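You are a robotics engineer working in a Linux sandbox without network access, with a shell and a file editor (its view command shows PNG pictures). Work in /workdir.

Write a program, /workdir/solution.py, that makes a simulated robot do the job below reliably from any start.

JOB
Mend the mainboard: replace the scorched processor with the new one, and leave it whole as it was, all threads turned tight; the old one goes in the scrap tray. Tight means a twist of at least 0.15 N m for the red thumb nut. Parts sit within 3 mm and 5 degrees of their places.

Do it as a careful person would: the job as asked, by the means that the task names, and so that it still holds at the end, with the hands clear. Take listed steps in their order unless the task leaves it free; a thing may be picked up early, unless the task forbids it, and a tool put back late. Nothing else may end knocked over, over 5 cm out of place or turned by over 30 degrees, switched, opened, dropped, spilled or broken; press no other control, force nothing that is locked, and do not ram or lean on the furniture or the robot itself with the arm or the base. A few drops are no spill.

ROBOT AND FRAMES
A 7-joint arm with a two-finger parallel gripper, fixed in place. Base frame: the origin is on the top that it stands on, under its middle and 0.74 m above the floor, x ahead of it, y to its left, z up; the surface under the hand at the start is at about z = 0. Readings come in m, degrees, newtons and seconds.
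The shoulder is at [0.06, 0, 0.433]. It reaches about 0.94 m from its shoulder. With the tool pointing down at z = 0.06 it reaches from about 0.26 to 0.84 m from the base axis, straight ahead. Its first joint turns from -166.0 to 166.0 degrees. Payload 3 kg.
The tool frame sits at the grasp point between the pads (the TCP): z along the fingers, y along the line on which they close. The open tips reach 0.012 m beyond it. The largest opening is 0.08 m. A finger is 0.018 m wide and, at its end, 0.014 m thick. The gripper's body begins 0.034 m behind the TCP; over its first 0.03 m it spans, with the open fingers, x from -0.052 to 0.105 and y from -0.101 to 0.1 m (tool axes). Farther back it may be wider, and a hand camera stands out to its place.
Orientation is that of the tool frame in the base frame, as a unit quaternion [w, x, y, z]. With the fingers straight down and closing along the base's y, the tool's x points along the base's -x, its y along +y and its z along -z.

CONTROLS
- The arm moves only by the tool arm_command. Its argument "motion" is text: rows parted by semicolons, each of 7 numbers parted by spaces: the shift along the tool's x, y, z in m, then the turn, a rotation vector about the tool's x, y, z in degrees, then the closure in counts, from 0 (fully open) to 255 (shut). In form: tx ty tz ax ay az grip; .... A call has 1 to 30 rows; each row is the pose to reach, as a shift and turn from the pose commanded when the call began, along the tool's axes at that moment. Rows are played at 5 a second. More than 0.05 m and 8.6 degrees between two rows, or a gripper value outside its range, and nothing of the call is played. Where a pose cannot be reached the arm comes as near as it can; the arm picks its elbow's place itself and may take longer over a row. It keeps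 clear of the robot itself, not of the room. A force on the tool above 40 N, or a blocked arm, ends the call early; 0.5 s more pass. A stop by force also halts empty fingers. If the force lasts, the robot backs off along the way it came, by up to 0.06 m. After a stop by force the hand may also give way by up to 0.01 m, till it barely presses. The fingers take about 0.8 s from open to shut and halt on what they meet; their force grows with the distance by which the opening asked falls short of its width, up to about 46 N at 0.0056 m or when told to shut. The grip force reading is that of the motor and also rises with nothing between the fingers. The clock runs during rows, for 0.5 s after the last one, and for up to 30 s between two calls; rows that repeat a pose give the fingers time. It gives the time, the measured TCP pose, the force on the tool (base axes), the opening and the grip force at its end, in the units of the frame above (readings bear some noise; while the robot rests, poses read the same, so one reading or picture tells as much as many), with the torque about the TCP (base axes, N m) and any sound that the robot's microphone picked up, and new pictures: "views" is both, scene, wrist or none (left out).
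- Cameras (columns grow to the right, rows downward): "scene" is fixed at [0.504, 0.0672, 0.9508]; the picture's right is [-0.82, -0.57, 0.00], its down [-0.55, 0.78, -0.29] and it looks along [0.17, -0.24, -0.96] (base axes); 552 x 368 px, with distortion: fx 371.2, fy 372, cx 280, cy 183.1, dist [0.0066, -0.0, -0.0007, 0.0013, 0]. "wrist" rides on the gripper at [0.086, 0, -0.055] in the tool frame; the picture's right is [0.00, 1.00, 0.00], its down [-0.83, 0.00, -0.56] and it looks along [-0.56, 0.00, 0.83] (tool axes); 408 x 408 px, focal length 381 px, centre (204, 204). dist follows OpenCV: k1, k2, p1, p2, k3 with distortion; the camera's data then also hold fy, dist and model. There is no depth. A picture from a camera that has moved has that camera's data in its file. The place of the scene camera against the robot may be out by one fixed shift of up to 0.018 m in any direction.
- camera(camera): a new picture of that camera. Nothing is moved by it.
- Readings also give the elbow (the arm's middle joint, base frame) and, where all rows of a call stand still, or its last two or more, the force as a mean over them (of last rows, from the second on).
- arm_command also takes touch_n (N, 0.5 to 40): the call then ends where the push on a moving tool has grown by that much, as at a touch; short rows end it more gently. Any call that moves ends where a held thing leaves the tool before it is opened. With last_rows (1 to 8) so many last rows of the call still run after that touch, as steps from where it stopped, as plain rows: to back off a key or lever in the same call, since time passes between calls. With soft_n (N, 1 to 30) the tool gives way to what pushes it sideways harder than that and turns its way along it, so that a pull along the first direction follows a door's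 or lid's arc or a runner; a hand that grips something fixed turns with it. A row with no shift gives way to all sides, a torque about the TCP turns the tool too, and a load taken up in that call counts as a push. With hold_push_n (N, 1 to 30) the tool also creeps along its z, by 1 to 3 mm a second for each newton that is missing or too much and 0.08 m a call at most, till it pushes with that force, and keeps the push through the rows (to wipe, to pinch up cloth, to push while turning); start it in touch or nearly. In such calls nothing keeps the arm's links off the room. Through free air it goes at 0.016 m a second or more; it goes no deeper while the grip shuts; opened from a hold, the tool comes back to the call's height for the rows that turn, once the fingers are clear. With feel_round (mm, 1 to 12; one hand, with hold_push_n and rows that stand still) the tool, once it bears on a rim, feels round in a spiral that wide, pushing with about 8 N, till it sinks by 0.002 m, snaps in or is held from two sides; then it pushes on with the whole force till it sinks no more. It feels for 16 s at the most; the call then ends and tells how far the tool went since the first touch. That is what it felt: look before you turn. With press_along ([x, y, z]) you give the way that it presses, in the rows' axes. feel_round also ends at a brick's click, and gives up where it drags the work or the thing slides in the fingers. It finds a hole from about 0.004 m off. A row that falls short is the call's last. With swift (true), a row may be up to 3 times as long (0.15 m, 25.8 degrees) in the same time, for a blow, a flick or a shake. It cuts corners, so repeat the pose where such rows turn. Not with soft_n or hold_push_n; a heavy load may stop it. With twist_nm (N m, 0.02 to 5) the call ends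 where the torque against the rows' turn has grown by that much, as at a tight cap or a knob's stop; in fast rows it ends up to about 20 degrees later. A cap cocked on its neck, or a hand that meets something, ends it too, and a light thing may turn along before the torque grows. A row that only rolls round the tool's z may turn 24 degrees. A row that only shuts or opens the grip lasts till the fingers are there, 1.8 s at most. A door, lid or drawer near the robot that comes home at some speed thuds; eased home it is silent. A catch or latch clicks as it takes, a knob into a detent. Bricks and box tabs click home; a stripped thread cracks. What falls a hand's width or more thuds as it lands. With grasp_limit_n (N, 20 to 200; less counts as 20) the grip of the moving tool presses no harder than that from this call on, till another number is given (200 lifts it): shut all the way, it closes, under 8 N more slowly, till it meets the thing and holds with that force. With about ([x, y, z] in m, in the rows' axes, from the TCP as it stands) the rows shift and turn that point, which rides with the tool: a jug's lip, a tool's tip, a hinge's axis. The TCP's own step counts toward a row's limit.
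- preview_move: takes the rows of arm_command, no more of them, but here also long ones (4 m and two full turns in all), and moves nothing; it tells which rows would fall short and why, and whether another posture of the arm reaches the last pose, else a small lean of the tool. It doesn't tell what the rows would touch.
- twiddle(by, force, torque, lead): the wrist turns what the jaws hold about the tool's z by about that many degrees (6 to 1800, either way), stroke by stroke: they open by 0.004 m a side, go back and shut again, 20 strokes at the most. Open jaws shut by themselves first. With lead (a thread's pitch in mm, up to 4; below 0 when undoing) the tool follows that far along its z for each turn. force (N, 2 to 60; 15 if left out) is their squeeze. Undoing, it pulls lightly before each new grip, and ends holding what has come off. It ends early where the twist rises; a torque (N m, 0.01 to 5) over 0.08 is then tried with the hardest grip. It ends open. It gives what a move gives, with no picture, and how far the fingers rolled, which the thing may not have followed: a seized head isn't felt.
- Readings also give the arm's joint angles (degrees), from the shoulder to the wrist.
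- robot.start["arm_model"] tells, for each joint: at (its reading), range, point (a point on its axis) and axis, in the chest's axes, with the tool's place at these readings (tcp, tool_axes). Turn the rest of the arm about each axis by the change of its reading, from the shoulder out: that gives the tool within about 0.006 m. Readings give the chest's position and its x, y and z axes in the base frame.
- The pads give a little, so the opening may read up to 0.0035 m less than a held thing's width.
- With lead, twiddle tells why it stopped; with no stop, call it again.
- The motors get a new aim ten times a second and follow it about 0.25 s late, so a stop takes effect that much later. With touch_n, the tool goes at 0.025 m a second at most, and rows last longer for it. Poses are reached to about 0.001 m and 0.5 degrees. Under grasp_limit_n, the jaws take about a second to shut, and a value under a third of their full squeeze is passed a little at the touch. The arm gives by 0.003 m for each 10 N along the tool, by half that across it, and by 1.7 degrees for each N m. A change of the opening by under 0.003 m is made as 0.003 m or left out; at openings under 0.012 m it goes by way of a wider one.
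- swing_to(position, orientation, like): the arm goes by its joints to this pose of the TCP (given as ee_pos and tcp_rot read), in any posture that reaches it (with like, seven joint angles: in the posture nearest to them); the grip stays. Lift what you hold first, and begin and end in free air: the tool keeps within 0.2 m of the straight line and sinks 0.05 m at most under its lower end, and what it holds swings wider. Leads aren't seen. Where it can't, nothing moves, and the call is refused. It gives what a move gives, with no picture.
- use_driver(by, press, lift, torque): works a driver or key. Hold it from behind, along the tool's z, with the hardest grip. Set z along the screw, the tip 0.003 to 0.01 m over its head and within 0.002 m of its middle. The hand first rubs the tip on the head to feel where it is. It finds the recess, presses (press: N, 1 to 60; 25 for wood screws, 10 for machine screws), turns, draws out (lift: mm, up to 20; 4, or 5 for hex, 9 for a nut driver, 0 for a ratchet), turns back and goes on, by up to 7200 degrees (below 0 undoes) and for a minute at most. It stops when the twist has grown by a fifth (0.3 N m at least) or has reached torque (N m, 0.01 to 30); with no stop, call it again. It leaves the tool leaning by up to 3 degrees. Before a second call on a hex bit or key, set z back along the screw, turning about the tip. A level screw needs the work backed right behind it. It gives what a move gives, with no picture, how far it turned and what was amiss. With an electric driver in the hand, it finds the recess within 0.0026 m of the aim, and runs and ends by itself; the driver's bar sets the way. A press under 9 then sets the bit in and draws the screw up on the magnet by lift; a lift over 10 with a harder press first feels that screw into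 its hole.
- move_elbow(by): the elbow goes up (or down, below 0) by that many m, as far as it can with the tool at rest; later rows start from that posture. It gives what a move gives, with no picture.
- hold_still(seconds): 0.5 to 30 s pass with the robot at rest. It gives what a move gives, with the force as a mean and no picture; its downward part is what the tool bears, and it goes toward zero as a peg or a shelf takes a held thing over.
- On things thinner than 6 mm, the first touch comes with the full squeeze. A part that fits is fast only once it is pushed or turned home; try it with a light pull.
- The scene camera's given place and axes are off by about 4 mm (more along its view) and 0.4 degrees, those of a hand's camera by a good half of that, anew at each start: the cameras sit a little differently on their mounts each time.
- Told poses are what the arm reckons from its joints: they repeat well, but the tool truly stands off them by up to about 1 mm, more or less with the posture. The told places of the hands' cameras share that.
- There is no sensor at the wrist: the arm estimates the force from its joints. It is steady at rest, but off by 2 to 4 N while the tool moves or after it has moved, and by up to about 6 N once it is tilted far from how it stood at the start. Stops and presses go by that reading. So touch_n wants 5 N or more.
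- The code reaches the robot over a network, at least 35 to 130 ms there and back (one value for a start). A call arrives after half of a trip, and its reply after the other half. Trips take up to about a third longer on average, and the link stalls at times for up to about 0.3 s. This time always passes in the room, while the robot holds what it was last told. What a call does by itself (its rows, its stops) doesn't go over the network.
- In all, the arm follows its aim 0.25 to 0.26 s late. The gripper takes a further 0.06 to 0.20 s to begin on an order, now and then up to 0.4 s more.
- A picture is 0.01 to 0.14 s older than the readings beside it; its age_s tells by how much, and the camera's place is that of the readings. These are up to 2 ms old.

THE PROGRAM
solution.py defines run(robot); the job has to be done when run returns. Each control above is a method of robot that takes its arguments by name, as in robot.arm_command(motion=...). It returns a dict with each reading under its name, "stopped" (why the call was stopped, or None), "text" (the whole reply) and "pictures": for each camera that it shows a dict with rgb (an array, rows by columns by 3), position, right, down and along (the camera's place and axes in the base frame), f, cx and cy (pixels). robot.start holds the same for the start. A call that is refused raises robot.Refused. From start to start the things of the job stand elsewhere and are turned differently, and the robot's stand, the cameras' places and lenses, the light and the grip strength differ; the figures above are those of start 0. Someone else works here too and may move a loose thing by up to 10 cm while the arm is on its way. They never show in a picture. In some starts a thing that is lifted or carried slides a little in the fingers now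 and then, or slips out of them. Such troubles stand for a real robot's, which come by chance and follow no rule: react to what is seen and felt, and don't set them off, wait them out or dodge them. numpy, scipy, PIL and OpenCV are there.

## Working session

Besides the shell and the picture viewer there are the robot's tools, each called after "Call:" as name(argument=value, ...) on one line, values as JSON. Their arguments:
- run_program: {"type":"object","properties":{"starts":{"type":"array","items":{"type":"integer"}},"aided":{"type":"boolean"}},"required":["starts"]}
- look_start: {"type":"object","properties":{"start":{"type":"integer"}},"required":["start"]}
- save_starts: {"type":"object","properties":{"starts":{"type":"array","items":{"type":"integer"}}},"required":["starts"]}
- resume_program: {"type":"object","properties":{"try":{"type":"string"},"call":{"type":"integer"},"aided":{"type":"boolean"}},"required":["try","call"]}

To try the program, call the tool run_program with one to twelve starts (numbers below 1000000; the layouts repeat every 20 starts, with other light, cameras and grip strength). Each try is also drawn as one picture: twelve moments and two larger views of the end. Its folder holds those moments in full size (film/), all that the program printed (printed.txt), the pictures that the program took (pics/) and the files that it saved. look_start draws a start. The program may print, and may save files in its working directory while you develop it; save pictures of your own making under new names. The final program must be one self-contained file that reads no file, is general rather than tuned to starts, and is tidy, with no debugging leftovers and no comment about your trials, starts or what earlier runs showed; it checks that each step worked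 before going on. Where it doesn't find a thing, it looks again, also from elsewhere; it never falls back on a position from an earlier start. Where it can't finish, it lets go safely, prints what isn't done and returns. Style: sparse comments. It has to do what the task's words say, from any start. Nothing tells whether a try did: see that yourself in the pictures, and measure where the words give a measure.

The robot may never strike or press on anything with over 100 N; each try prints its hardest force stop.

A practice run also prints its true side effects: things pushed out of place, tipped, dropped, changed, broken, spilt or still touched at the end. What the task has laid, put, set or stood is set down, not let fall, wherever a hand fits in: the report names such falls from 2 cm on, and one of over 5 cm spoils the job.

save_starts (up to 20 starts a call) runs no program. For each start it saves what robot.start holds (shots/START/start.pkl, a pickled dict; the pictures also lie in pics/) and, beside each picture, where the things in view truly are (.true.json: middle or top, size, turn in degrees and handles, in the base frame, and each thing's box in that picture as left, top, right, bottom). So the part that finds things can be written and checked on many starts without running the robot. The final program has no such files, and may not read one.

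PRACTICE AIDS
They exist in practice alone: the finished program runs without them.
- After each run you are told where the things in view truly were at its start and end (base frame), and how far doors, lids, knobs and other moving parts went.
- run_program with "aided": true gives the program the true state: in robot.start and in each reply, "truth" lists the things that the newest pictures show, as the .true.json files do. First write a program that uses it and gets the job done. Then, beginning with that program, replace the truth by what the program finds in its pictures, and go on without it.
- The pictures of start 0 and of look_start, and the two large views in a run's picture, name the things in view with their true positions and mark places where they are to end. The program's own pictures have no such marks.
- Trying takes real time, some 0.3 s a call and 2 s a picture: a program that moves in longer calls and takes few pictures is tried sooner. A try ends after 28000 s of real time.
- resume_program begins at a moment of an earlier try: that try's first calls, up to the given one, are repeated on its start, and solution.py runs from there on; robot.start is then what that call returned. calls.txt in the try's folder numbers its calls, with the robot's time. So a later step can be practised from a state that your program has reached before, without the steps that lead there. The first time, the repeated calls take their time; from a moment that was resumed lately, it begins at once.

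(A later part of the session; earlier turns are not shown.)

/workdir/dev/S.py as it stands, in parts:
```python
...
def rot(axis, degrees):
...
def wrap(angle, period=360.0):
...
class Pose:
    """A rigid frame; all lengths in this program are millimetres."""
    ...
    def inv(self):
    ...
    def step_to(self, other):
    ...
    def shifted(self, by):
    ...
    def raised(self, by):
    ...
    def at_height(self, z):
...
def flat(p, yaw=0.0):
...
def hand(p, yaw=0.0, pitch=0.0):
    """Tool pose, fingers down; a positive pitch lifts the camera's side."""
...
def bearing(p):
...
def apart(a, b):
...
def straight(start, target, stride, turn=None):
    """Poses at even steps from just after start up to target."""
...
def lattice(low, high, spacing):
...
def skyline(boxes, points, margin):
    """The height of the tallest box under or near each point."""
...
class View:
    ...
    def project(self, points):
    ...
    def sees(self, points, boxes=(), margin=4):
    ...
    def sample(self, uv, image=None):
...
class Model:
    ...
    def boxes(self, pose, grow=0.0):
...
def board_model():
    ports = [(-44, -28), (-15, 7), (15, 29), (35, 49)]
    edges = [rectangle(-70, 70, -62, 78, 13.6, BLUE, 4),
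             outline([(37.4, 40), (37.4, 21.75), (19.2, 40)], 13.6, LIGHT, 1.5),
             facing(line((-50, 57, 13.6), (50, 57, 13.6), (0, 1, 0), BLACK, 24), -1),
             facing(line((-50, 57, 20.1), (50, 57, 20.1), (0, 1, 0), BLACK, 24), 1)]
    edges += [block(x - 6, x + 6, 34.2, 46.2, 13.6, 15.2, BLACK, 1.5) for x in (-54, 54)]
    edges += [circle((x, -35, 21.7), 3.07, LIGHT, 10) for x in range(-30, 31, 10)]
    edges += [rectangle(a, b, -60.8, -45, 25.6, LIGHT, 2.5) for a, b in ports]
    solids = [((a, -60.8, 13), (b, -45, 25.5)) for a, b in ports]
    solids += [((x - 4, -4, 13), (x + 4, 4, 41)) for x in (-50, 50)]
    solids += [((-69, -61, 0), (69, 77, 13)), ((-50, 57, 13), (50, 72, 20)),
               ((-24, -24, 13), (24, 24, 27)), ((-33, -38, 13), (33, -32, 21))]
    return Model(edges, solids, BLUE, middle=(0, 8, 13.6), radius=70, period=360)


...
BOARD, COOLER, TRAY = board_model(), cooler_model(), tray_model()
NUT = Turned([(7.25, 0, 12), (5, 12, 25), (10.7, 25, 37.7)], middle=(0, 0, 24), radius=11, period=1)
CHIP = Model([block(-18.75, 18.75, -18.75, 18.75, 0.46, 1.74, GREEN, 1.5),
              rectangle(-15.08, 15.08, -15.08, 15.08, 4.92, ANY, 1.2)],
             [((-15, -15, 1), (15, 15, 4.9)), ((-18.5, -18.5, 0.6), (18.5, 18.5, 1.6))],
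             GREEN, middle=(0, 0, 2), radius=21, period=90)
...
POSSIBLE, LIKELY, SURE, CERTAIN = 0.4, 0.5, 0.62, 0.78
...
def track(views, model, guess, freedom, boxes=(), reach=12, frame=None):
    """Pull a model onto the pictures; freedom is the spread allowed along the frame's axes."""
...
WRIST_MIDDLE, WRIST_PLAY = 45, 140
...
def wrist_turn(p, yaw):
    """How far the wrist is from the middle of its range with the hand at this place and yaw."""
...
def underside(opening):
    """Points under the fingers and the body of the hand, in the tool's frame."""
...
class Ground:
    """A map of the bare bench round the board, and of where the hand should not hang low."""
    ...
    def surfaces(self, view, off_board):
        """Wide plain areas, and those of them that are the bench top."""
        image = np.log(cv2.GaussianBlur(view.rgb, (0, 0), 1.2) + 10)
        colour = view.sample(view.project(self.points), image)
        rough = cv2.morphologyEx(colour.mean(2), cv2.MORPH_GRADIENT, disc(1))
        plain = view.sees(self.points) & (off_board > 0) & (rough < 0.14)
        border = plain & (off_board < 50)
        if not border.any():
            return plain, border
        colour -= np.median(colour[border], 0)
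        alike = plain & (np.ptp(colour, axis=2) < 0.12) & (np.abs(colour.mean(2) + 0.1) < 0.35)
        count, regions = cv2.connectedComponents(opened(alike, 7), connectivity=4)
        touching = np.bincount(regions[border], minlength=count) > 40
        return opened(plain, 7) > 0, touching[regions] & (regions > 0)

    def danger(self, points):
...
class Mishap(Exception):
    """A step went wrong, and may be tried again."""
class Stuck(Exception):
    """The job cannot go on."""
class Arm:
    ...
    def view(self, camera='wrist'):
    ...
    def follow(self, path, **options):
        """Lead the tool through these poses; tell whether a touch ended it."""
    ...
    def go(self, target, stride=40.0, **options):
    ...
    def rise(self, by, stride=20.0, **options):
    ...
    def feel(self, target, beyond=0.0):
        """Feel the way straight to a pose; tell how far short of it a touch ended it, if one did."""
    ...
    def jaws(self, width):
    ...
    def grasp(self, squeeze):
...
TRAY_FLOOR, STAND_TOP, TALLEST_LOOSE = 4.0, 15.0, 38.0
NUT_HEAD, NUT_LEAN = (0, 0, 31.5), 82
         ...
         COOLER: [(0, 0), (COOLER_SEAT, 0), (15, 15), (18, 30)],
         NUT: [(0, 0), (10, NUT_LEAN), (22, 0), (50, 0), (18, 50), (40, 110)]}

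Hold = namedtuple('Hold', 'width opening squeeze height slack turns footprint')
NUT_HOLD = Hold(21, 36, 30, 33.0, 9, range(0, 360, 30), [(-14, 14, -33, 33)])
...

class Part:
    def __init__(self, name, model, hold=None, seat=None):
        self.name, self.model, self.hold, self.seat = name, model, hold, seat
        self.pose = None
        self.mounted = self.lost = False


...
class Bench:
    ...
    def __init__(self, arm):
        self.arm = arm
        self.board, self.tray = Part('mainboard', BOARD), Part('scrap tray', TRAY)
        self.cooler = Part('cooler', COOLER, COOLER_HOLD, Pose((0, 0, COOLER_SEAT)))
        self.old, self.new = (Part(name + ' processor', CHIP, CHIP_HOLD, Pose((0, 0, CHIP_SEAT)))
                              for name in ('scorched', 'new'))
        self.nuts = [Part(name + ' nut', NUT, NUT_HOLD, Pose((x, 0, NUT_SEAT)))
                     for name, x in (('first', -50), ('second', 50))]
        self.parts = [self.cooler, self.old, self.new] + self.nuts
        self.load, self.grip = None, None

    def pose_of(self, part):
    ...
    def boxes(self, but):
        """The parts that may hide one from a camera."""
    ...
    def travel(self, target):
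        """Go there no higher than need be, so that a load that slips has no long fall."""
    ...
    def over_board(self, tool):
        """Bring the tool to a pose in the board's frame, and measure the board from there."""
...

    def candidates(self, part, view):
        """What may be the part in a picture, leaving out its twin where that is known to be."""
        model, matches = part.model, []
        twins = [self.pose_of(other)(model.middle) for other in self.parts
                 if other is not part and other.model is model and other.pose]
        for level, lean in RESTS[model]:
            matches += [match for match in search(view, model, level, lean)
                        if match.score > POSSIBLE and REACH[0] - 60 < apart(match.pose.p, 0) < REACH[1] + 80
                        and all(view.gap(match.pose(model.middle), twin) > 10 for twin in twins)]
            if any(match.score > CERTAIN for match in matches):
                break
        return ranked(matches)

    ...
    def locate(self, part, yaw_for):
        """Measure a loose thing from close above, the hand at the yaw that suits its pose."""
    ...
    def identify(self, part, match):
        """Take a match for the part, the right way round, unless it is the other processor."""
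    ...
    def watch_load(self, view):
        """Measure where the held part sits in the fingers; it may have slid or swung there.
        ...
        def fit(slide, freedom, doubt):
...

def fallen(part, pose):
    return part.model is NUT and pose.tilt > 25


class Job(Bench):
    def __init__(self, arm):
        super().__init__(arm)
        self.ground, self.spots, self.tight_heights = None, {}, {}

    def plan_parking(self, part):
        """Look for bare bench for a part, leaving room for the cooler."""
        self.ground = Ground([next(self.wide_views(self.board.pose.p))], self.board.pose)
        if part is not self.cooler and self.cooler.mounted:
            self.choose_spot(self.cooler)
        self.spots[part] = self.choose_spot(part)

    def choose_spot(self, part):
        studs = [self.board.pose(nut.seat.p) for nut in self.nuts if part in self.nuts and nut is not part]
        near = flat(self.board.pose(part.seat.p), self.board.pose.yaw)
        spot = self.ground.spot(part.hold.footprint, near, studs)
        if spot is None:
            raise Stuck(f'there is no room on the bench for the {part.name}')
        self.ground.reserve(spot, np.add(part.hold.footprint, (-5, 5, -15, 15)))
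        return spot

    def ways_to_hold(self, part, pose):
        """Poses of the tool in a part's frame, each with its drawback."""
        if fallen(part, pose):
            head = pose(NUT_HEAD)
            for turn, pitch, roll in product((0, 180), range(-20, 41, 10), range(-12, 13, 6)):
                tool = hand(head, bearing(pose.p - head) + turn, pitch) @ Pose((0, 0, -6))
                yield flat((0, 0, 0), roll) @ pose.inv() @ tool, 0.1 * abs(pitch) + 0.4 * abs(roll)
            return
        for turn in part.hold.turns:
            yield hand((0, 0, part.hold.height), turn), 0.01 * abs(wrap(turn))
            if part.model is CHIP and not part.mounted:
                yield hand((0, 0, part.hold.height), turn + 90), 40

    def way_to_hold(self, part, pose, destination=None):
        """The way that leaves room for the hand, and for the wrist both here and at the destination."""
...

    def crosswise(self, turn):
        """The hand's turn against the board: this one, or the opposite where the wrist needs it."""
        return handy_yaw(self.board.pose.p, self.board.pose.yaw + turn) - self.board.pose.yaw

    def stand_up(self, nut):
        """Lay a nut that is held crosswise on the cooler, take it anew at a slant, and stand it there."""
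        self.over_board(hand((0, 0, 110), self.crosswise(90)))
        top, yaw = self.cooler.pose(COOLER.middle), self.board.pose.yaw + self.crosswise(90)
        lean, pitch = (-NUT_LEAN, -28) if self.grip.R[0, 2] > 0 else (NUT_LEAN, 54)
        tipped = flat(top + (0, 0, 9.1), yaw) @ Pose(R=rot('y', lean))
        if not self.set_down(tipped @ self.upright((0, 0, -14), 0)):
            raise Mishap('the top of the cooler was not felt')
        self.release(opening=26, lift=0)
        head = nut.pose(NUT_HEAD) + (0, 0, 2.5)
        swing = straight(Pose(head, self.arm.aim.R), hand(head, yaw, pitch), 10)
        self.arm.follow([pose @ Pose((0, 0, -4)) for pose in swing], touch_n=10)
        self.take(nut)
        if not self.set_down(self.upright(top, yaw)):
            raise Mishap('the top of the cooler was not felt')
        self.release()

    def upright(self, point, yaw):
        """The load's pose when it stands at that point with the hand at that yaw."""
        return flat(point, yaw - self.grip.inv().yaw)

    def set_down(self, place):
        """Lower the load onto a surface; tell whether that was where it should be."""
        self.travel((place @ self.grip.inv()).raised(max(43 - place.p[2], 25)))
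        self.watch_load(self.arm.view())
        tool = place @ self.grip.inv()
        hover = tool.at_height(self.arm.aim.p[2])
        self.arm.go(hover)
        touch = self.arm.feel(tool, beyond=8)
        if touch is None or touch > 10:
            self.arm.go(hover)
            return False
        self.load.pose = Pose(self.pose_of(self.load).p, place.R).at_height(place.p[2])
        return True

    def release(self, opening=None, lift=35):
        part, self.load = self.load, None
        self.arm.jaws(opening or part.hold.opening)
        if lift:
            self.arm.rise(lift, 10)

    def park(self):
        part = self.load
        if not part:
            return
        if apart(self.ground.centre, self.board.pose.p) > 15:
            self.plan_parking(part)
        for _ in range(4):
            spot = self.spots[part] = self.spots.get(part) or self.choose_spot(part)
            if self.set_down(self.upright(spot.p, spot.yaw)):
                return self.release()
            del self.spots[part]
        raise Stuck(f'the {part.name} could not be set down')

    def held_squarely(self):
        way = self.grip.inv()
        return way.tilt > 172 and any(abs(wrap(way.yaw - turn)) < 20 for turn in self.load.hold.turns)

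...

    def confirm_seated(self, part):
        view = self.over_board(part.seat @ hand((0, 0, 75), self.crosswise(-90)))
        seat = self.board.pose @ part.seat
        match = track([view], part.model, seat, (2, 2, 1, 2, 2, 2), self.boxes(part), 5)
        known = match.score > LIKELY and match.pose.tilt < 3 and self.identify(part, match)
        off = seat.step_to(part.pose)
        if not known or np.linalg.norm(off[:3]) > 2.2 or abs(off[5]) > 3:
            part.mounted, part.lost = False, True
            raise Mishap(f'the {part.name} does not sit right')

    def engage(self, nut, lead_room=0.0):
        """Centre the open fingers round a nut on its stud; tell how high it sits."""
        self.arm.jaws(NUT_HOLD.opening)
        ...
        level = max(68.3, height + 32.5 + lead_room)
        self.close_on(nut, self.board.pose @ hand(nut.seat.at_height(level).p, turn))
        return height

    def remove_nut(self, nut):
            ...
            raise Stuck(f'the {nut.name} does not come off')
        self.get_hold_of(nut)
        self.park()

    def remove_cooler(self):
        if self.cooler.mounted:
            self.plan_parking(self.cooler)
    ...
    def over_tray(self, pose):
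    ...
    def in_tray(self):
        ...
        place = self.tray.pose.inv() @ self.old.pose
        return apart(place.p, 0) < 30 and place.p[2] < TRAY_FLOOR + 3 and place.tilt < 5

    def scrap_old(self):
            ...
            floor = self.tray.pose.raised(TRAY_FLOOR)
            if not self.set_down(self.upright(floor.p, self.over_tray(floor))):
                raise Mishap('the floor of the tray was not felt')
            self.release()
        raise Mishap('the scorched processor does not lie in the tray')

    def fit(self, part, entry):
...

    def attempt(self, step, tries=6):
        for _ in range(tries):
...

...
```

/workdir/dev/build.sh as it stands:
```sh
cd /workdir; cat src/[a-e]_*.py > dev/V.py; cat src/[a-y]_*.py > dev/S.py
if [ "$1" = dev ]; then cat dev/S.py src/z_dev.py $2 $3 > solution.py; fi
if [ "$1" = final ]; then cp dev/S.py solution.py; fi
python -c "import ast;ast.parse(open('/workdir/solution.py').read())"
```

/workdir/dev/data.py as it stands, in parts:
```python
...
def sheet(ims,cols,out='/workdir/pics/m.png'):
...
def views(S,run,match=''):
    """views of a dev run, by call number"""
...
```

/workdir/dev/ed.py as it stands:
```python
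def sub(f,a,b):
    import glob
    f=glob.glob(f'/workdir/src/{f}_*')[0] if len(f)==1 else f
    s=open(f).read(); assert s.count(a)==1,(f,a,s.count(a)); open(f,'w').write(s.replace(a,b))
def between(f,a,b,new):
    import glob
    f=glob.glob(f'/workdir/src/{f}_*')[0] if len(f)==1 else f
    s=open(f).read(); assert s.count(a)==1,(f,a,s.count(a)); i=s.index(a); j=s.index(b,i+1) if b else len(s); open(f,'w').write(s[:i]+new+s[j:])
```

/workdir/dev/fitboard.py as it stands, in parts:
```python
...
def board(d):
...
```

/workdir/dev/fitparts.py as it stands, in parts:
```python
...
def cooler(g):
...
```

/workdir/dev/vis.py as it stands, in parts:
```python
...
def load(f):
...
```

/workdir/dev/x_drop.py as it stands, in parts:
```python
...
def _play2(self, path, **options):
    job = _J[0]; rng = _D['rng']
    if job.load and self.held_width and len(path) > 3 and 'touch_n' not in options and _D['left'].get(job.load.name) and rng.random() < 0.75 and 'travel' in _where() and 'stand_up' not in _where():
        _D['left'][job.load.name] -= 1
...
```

View /workdir/pics/m.png

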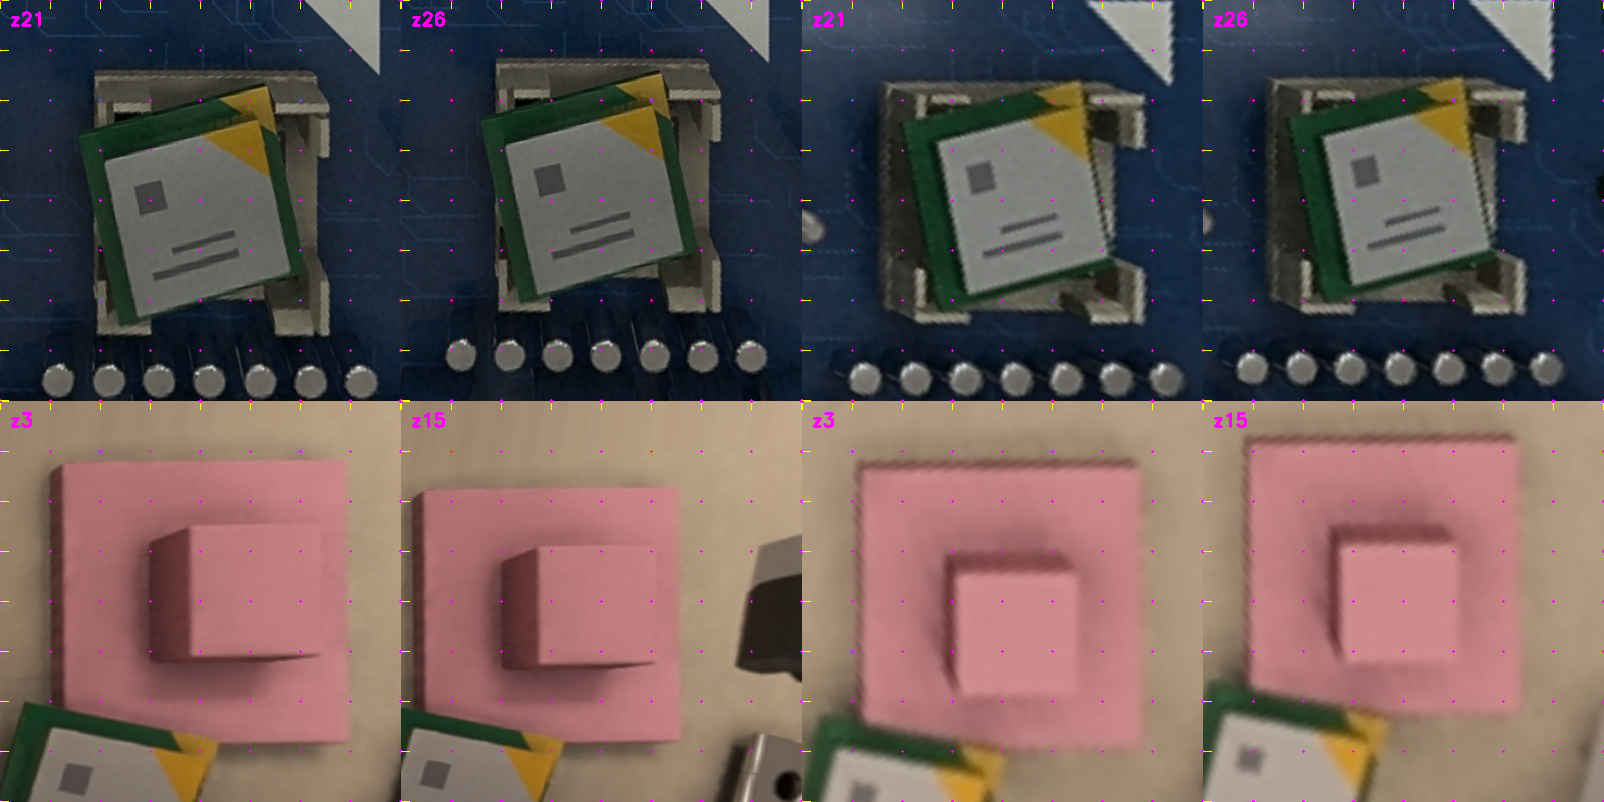

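```bash
cd /workdir/dev; cat > e34.py <<'E'
from ed import *
sub('d','''               ((-24, -24, 13), (24, 24, 27)), ((-33, -38, 13), (33, -32, 21))]
''','''               ((-22, -22, 13), (22, 22, 21)), ((-33, -38, 13), (33, -32, 21))]
    solids += [((x, y, 13), (x + 12, y + 12, 27)) for x, y in product((-23, 11), repeat=2)]
''')
between('h',"Hold = namedtuple(","class Part:",'''Hold = namedtuple('Hold', 'widths opening squeeze height slack turns footprint')
NUT_HOLD = Hold((18.5, 23.5), 36, 30, 33.0, 9, range(0, 360, 30), [(-14, 14, -33, 33)])
ENDWISE_HOLD = NUT_HOLD._replace(widths=(34.5, 42), opening=50)
CHIP_HOLD = Hold((27, 39.5), 46, 22, 9.6, 5.5, (-90, 90), [(-20, 20, -38, 38)])
COOLER_HOLD = Hold((49.5, 54.5), 64, 35, 20.0, 13, (0, 180),
                   [(-61, 61, -10, 10), (-27, 27, -27, 27), (-11, 11, -47, 47)])
Way = namedtuple('Way', 'tool hold drawback')


''')
sub('h',"(18, 50), (40, 110)]}","(10, 28), (18, 55), (40, 110)]}")
sub('h','''    def candidates(self''','''    def seated(self, part, view):
        """Whether a part sits in its seat, the right way round; if not, it counts as lost."""
        seat = self.board.pose @ part.seat
        match = track([view], part.model, seat, (2, 2, 1, 2, 2, 2), self.boxes(part), 5)
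        known = match.score > LIKELY and match.pose.tilt < 3 and self.identify(part, match)
        off = seat.step_to(part.pose)
        part.mounted = known and np.linalg.norm(off[:3]) < 2.2 and abs(off[5]) < 3
        part.lost = not part.mounted
        if part.mounted:
            part.pose = seat
        return part.mounted

    def candidates(self''')
between('i','    def ways_to_hold(','    def crosswise(','''    def way_to_hold(self, part, destination=None):
        """The way that leaves room for the hand, and for the wrist both here and at the destination."""
        def cost(way):
            tool = part.pose @ way.tool
            points = tool(underside(way.hold.opening))
            crowding = sum(max(0, (skyline(obstacles, points, margin) - points[:, 2]).max()) for margin in (1, 4))
            strain = max(abs(wrist_turn(at.p, (at @ way.tool).yaw)) for at in (part.pose, destination or part.pose))
            return (5 * max(strain, WRIST_PLAY) + 5 * round(crowding) + self.ground.danger(points) + way.drawback
                    + sum(150 * likeness(tool, failed) for failed in self.failed_grips))

        obstacles = self.obstacles(part)
        return min(ways_to_hold(part), key=cost)

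    def close_on(self, part, tool, hold):
        """Bring the open fingers down round a part."""
        self.arm.jaws(hold.opening)
        above = tool @ Pose((0, 0, -50))
        if abs(wrap(above.yaw - self.arm.yaw)) > 5 or apart(above.p, self.arm.aim.p) > 4:
            self.travel(above)
        else:
            self.arm.go(above, 10)
        touch = self.arm.feel(tool)
        if touch is not None and touch > hold.slack:
            self.arm.go(above, 10)
            raise Mishap(f'the hand met something beside the {part.name}')
        if touch is not None:
            self.arm.rise(0.4)

    def take(self, part, hold):
        self.arm.grasp(hold.squeeze)
        if not hold.widths[0] < self.arm.width < hold.widths[1]:
            self.arm.jaws(hold.opening)
            raise Mishap(f'the fingers did not get the {part.name}')
        self.load, self.grip = part, self.arm.pose.inv() @ part.pose
        self.grip.p[1] -= self.grip((0, 0, hold.height))[1]
        was_mounted, part.mounted, start = part.mounted, False, self.arm.aim
        if self.arm.rise(15, 2.5, touch_n=12):
            self.arm.go(start, 2.5, touch_n=12)
            self.release()
            part.mounted = was_mounted
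            raise Mishap(f'the {part.name} does not come free')

    def pick(self, part, destination=None):
        def tool():
            return self.way_to_hold(part, destination).tool

        self.arm.jaws(part.hold.opening)
        if part.mounted:
            self.seated(part, self.over_board((part.seat @ tool()).raised(55)))
        if not part.mounted:
            self.locate(part, lambda pose: (pose @ tool()).yaw)
        way = self.way_to_hold(part, destination)
        self.failed_grips.append(part.pose @ way.tool)
        self.close_on(part, part.pose @ way.tool, way.hold)
        self.take(part, way.hold)
        self.failed_grips.clear()

    def get_hold_of(self, part, destination=None):
        """Have a part in the fingers, and a nut upright there."""
        for _ in range(4):
            if self.load is not part:
                self.park()
                self.pick(part, destination)
            if not fallen(part, hand((0, 0, 0)) @ self.grip):
                return
            self.stand_up(part)
        raise Stuck(f'the {part.name} could not be stood up')

''')
sub('h',"widths=(34.5, 42), opening=50)","widths=(34.5, 42), opening=50, height=18.85)")
between('i','def fallen(','class Job(','''def fallen(part, pose):
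    return part.model is NUT and pose.tilt > 25


def ways_to_hold(part):
    """Poses of the tool in a part's frame; some only serve to get it out of a tight spot."""
    pose, hold = part.pose, part.hold
    if fallen(part, pose):
        head, middle = pose([NUT_HEAD, (0, 0, ENDWISE_HOLD.height)])
        for turn, pitch, roll in product((0, 180), range(-20, 41, 10), range(-12, 13, 6)):
            tool = hand(head, bearing(pose.p - head) + turn, pitch) @ Pose((0, 0, -6))
            yield Way(flat((0, 0, 0), roll) @ pose.inv() @ tool, hold, 0.1 * abs(pitch) + 0.4 * abs(roll))
        for turn, pitch in product((-90, 90), range(-45, 46, 15)) if abs(pose.tilt - 90) < 15 else ():
            tool = hand(middle, bearing(pose.p - head) + turn, pitch) @ Pose((0, 0, -6))
            yield Way(pose.inv() @ tool, ENDWISE_HOLD, 30 + 0.05 * abs(pitch))
        return
    for turn in hold.turns:
        yield Way(hand((0, 0, hold.height), turn), hold, 0.01 * abs(wrap(turn)))
    if part.model is CHIP and not part.mounted:
        for turn, pitch, slide in product(range(0, 360, 90), (-15, 0, 15), range(-12, 13, 4)):
            tool = flat((0, 0, hold.height), turn) @ hand((slide, 0, 0), 0, pitch)
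            yield Way(tool, hold, 40 + abs(slide))


def likeness(tool, other):
    """1 for the same grip, falling to 0 as place, closing line and slant differ."""
    closing, slant = np.linalg.norm(np.cross(tool.R.T[1:], other.R.T[1:]), axis=1)
    return np.exp(-(np.linalg.norm(tool.p - other.p) / 12) ** 2 - (closing / 0.5) ** 2 - (slant / 0.8) ** 2)


''')
sub('i','''        self.ground, self.spots, self.tight_heights = None, {}, {}
''','''        self.spots, self.tight_heights, self.failed_grips = {}, {}, []
''')
sub('h','''        self.load, self.grip = None, None
''','''        self.load = self.grip = self.ground = None
''')
between('i','    def stand_up(','    def upright(','''    def stand_up(self, nut):
        """Lay a fallen nut along the cooler's fins, take it anew at a slant, and stand it there."""
        self.seated(self.cooler, self.over_board(hand((0, 0, 110), self.crosswise(90))))
        top, yaw = self.cooler.pose(COOLER.middle), self.board.pose.yaw + self.crosswise(90)
        if self.arm.width > NUT_HOLD.opening - 5:
            lying = hand((0, 0, 0), self.board.pose.yaw + self.crosswise(0)) @ self.grip
            self.set_down(lying.shifted(top + (0, 0, 10) - lying(NUT.middle)))
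            nut.lost = True
            return self.release()
        lean, pitch = (-NUT_LEAN, -28) if self.grip.R[0, 2] > 0 else (NUT_LEAN, 54)
        tipped = flat(top + (0, 0, 9.1), yaw) @ Pose(R=rot('y', lean))
        self.set_down(tipped @ self.upright((0, 0, -14), 0))
        self.release(opening=26, lift=0)
        head = nut.pose(NUT_HEAD) + (0, 0, 2.5)
        swing = straight(Pose(head, self.arm.aim.R), hand(head, yaw, pitch), 10)
        self.arm.follow([pose @ Pose((0, 0, -4)) for pose in swing], touch_n=10)
        self.take(nut, NUT_HOLD)
        self.set_down(self.upright(top, yaw))
        self.release()

''')
between('i','    def set_down(','    def held_squarely(','''    def set_down(self, place):
        """Lower the load till it is felt to rest on a surface."""
        self.travel((place @ self.grip.inv()).raised(max(43 - place.p[2], 25)))
        self.watch_load(self.arm.view())
        tool = place @ self.grip.inv()
        hover = tool.at_height(self.arm.aim.p[2])
        self.arm.go(hover)
        touch = self.arm.feel(tool, beyond=8)
        if touch is None or touch > 10:
            self.arm.go(hover)
            raise Mishap(f'the {self.load.name} found no footing where it was to be set down')
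        self.load.pose = Pose(self.pose_of(self.load).p, place.R).at_height(place.p[2])

    def release(self, opening=None, lift=35):
        part, self.load = self.load, None
        self.arm.jaws(opening or max(part.hold.opening, self.arm.width + 8))
        if lift:
            self.arm.rise(lift, 10)

    def park(self):
        part = self.load
        if not part:
            return
        if apart(self.ground.centre, self.board.pose.p) > 15:
            self.plan_parking(part)
        spot = self.spots.pop(part, None) or self.choose_spot(part)
        self.set_down(self.upright(spot.p, spot.yaw))
        self.spots[part] = spot
        self.release()

''')
sub('i','''        return way.tilt > 172 and any(abs(wrap(way.yaw - turn)) < 20 for turn in self.load.hold.turns)''',
'''        skew = min(abs(wrap(way.yaw - turn)) for turn in self.load.hold.turns)
        return way.tilt > 172 and skew < 20 and apart(way.p, 0) < 3''')
between('i','    def confirm_seated(','    def engage(','''    def confirm_seated(self, part):
        if not self.seated(part, self.over_board(part.seat @ hand((0, 0, 75), self.crosswise(-90)))):
            raise Mishap(f'the {part.name} does not sit right')

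''')
sub('i','hand(nut.seat.at_height(level).p, turn))','hand(nut.seat.at_height(level).p, turn), NUT_HOLD)')
sub('i','''                self.take(nut)
''','''                self.take(nut, NUT_HOLD)
''')
sub('i','''            if not self.set_down(self.upright(floor.p, self.over_tray(floor))):
                raise Mishap('the floor of the tray was not felt')
''','''            self.set_down(self.upright(floor.p, self.over_tray(floor)))
''')
sub('i','''            self.get_hold_of(nut)
            turn =''','''            self.get_hold_of(nut)
            if not self.cooler.mounted:
                self.fit(self.cooler, 12)
                self.get_hold_of(nut)
            turn =''')
sub('f','''        plain = view.sees(self.points) & (off_board > 0) & (rough < 0.14)
        border = plain & (off_board < 50)
''','''        plain = (off_board > 0) & (rough < 0.14)
        seen = plain & view.sees(self.points)
        border = seen & (off_board < 50)
''')
sub('f','alike = plain & (np.ptp','alike = seen & (np.ptp')
E
python e34.py; cp S.py S3.py; sh build.sh; cat > t27.py <<'E'
import S, S3, data, numpy as np, cv2, json
ims=[[],[]]
for run in ('016_start60','016_start66','016_start68','015_start50'):
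    V=data.views(S,run,'plan_parking'); v=list(V.values())[0]
    st=list(json.load(open(f'/workdir/runs/{run}/states.json')).values())[1]['parts']['mainboard'][0]
    b=S.Pose(st[1],np.array(st[2]))
    for i,M in enumerate((S3,S)):
        g=M.Ground([v],b); im=v.sample(v.project(g.points),v.rgb)*.7
        im[...,1]+=50*g.free; im[...,0]+=np.clip(g.hazard*3,0,200)
        ims[i].append(cv2.resize(np.clip(im,0,255).astype(np.uint8)[::-1],None,fx=1.6,fy=1.6))
data.sheet(ims[0]+ims[1],4)
E
python t27.py
```

```text
(no output)
```

View /workdir/pics/m.png

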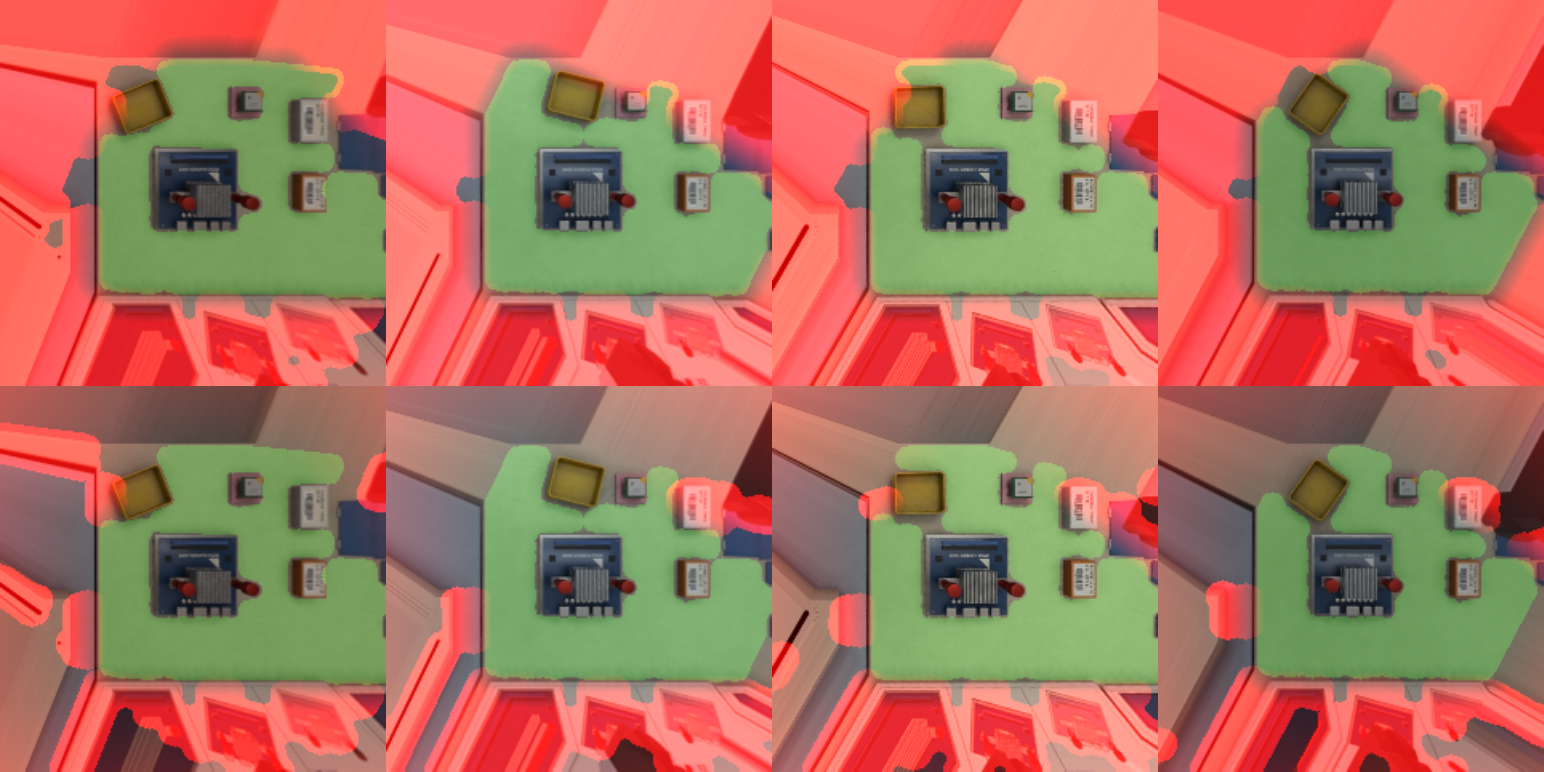

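```bash
cd /workdir/dev; cp ../src_v3/f_ground.py ../src/f_ground.py; cat > e35.py <<'E'
from ed import *
sub('i','''        return apart(place.p, 0) < 30 and place.p[2] < TRAY_FLOOR + 3 and place.tilt < 5''',
'''        corners = place(lattice(*CHIP.solids[1], 1e3))
        return (np.abs(corners) < (44, 36.5, TRAY_FLOOR + 10)).all()''')
sub('i','def attempt(self, step, tries=6)','def attempt(self, step, tries=12)')
E
python e35.py; sed -i "s/rng.random() < 0.75/rng.random() < 0.8/" x_drop.py; sh build.sh dev dev/x_drop.py; sed -n '/def pick/,/def get_hold_of/p' S.py; grep -n "self.grip.p\[1\]" S.py
```

```text
    def pick(self, part, destination=None):
        def tool():
            return self.way_to_hold(part, destination).tool

        self.arm.jaws(part.hold.opening)
        if part.mounted:
            self.seated(part, self.over_board((part.seat @ tool()).raised(55)))
        if not part.mounted:
            self.locate(part, lambda pose: (pose @ tool()).yaw)
        way = self.way_to_hold(part, destination)
        self.failed_grips.append(part.pose @ way.tool)
        self.close_on(part, part.pose @ way.tool, way.hold)
        self.take(part, way.hold)
        self.failed_grips.clear()

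    def get_hold_of(self, part, destination=None):
1167:        self.grip.p[1] -= self.grip((0, 0, hold.height))[1]
```

```bash
cd /workdir/dev; cat > e36.py <<'E'
from ed import *
sub('i','''        corners = place(lattice(*CHIP.solids[1], 1e3))
        return (np.abs(corners) < (44, 36.5, TRAY_FLOOR + 10)).all()''','''        corners = place(lattice(*CHIP.solids[1], 1e3))
        return (np.abs(corners[:, :2]) < (44, 36.5)).all() and corners[:, 2].min() < TRAY_FLOOR + 4''')
E
python e36.py; sh build.sh dev dev/x_drop.py
```

```text
(no output)
```

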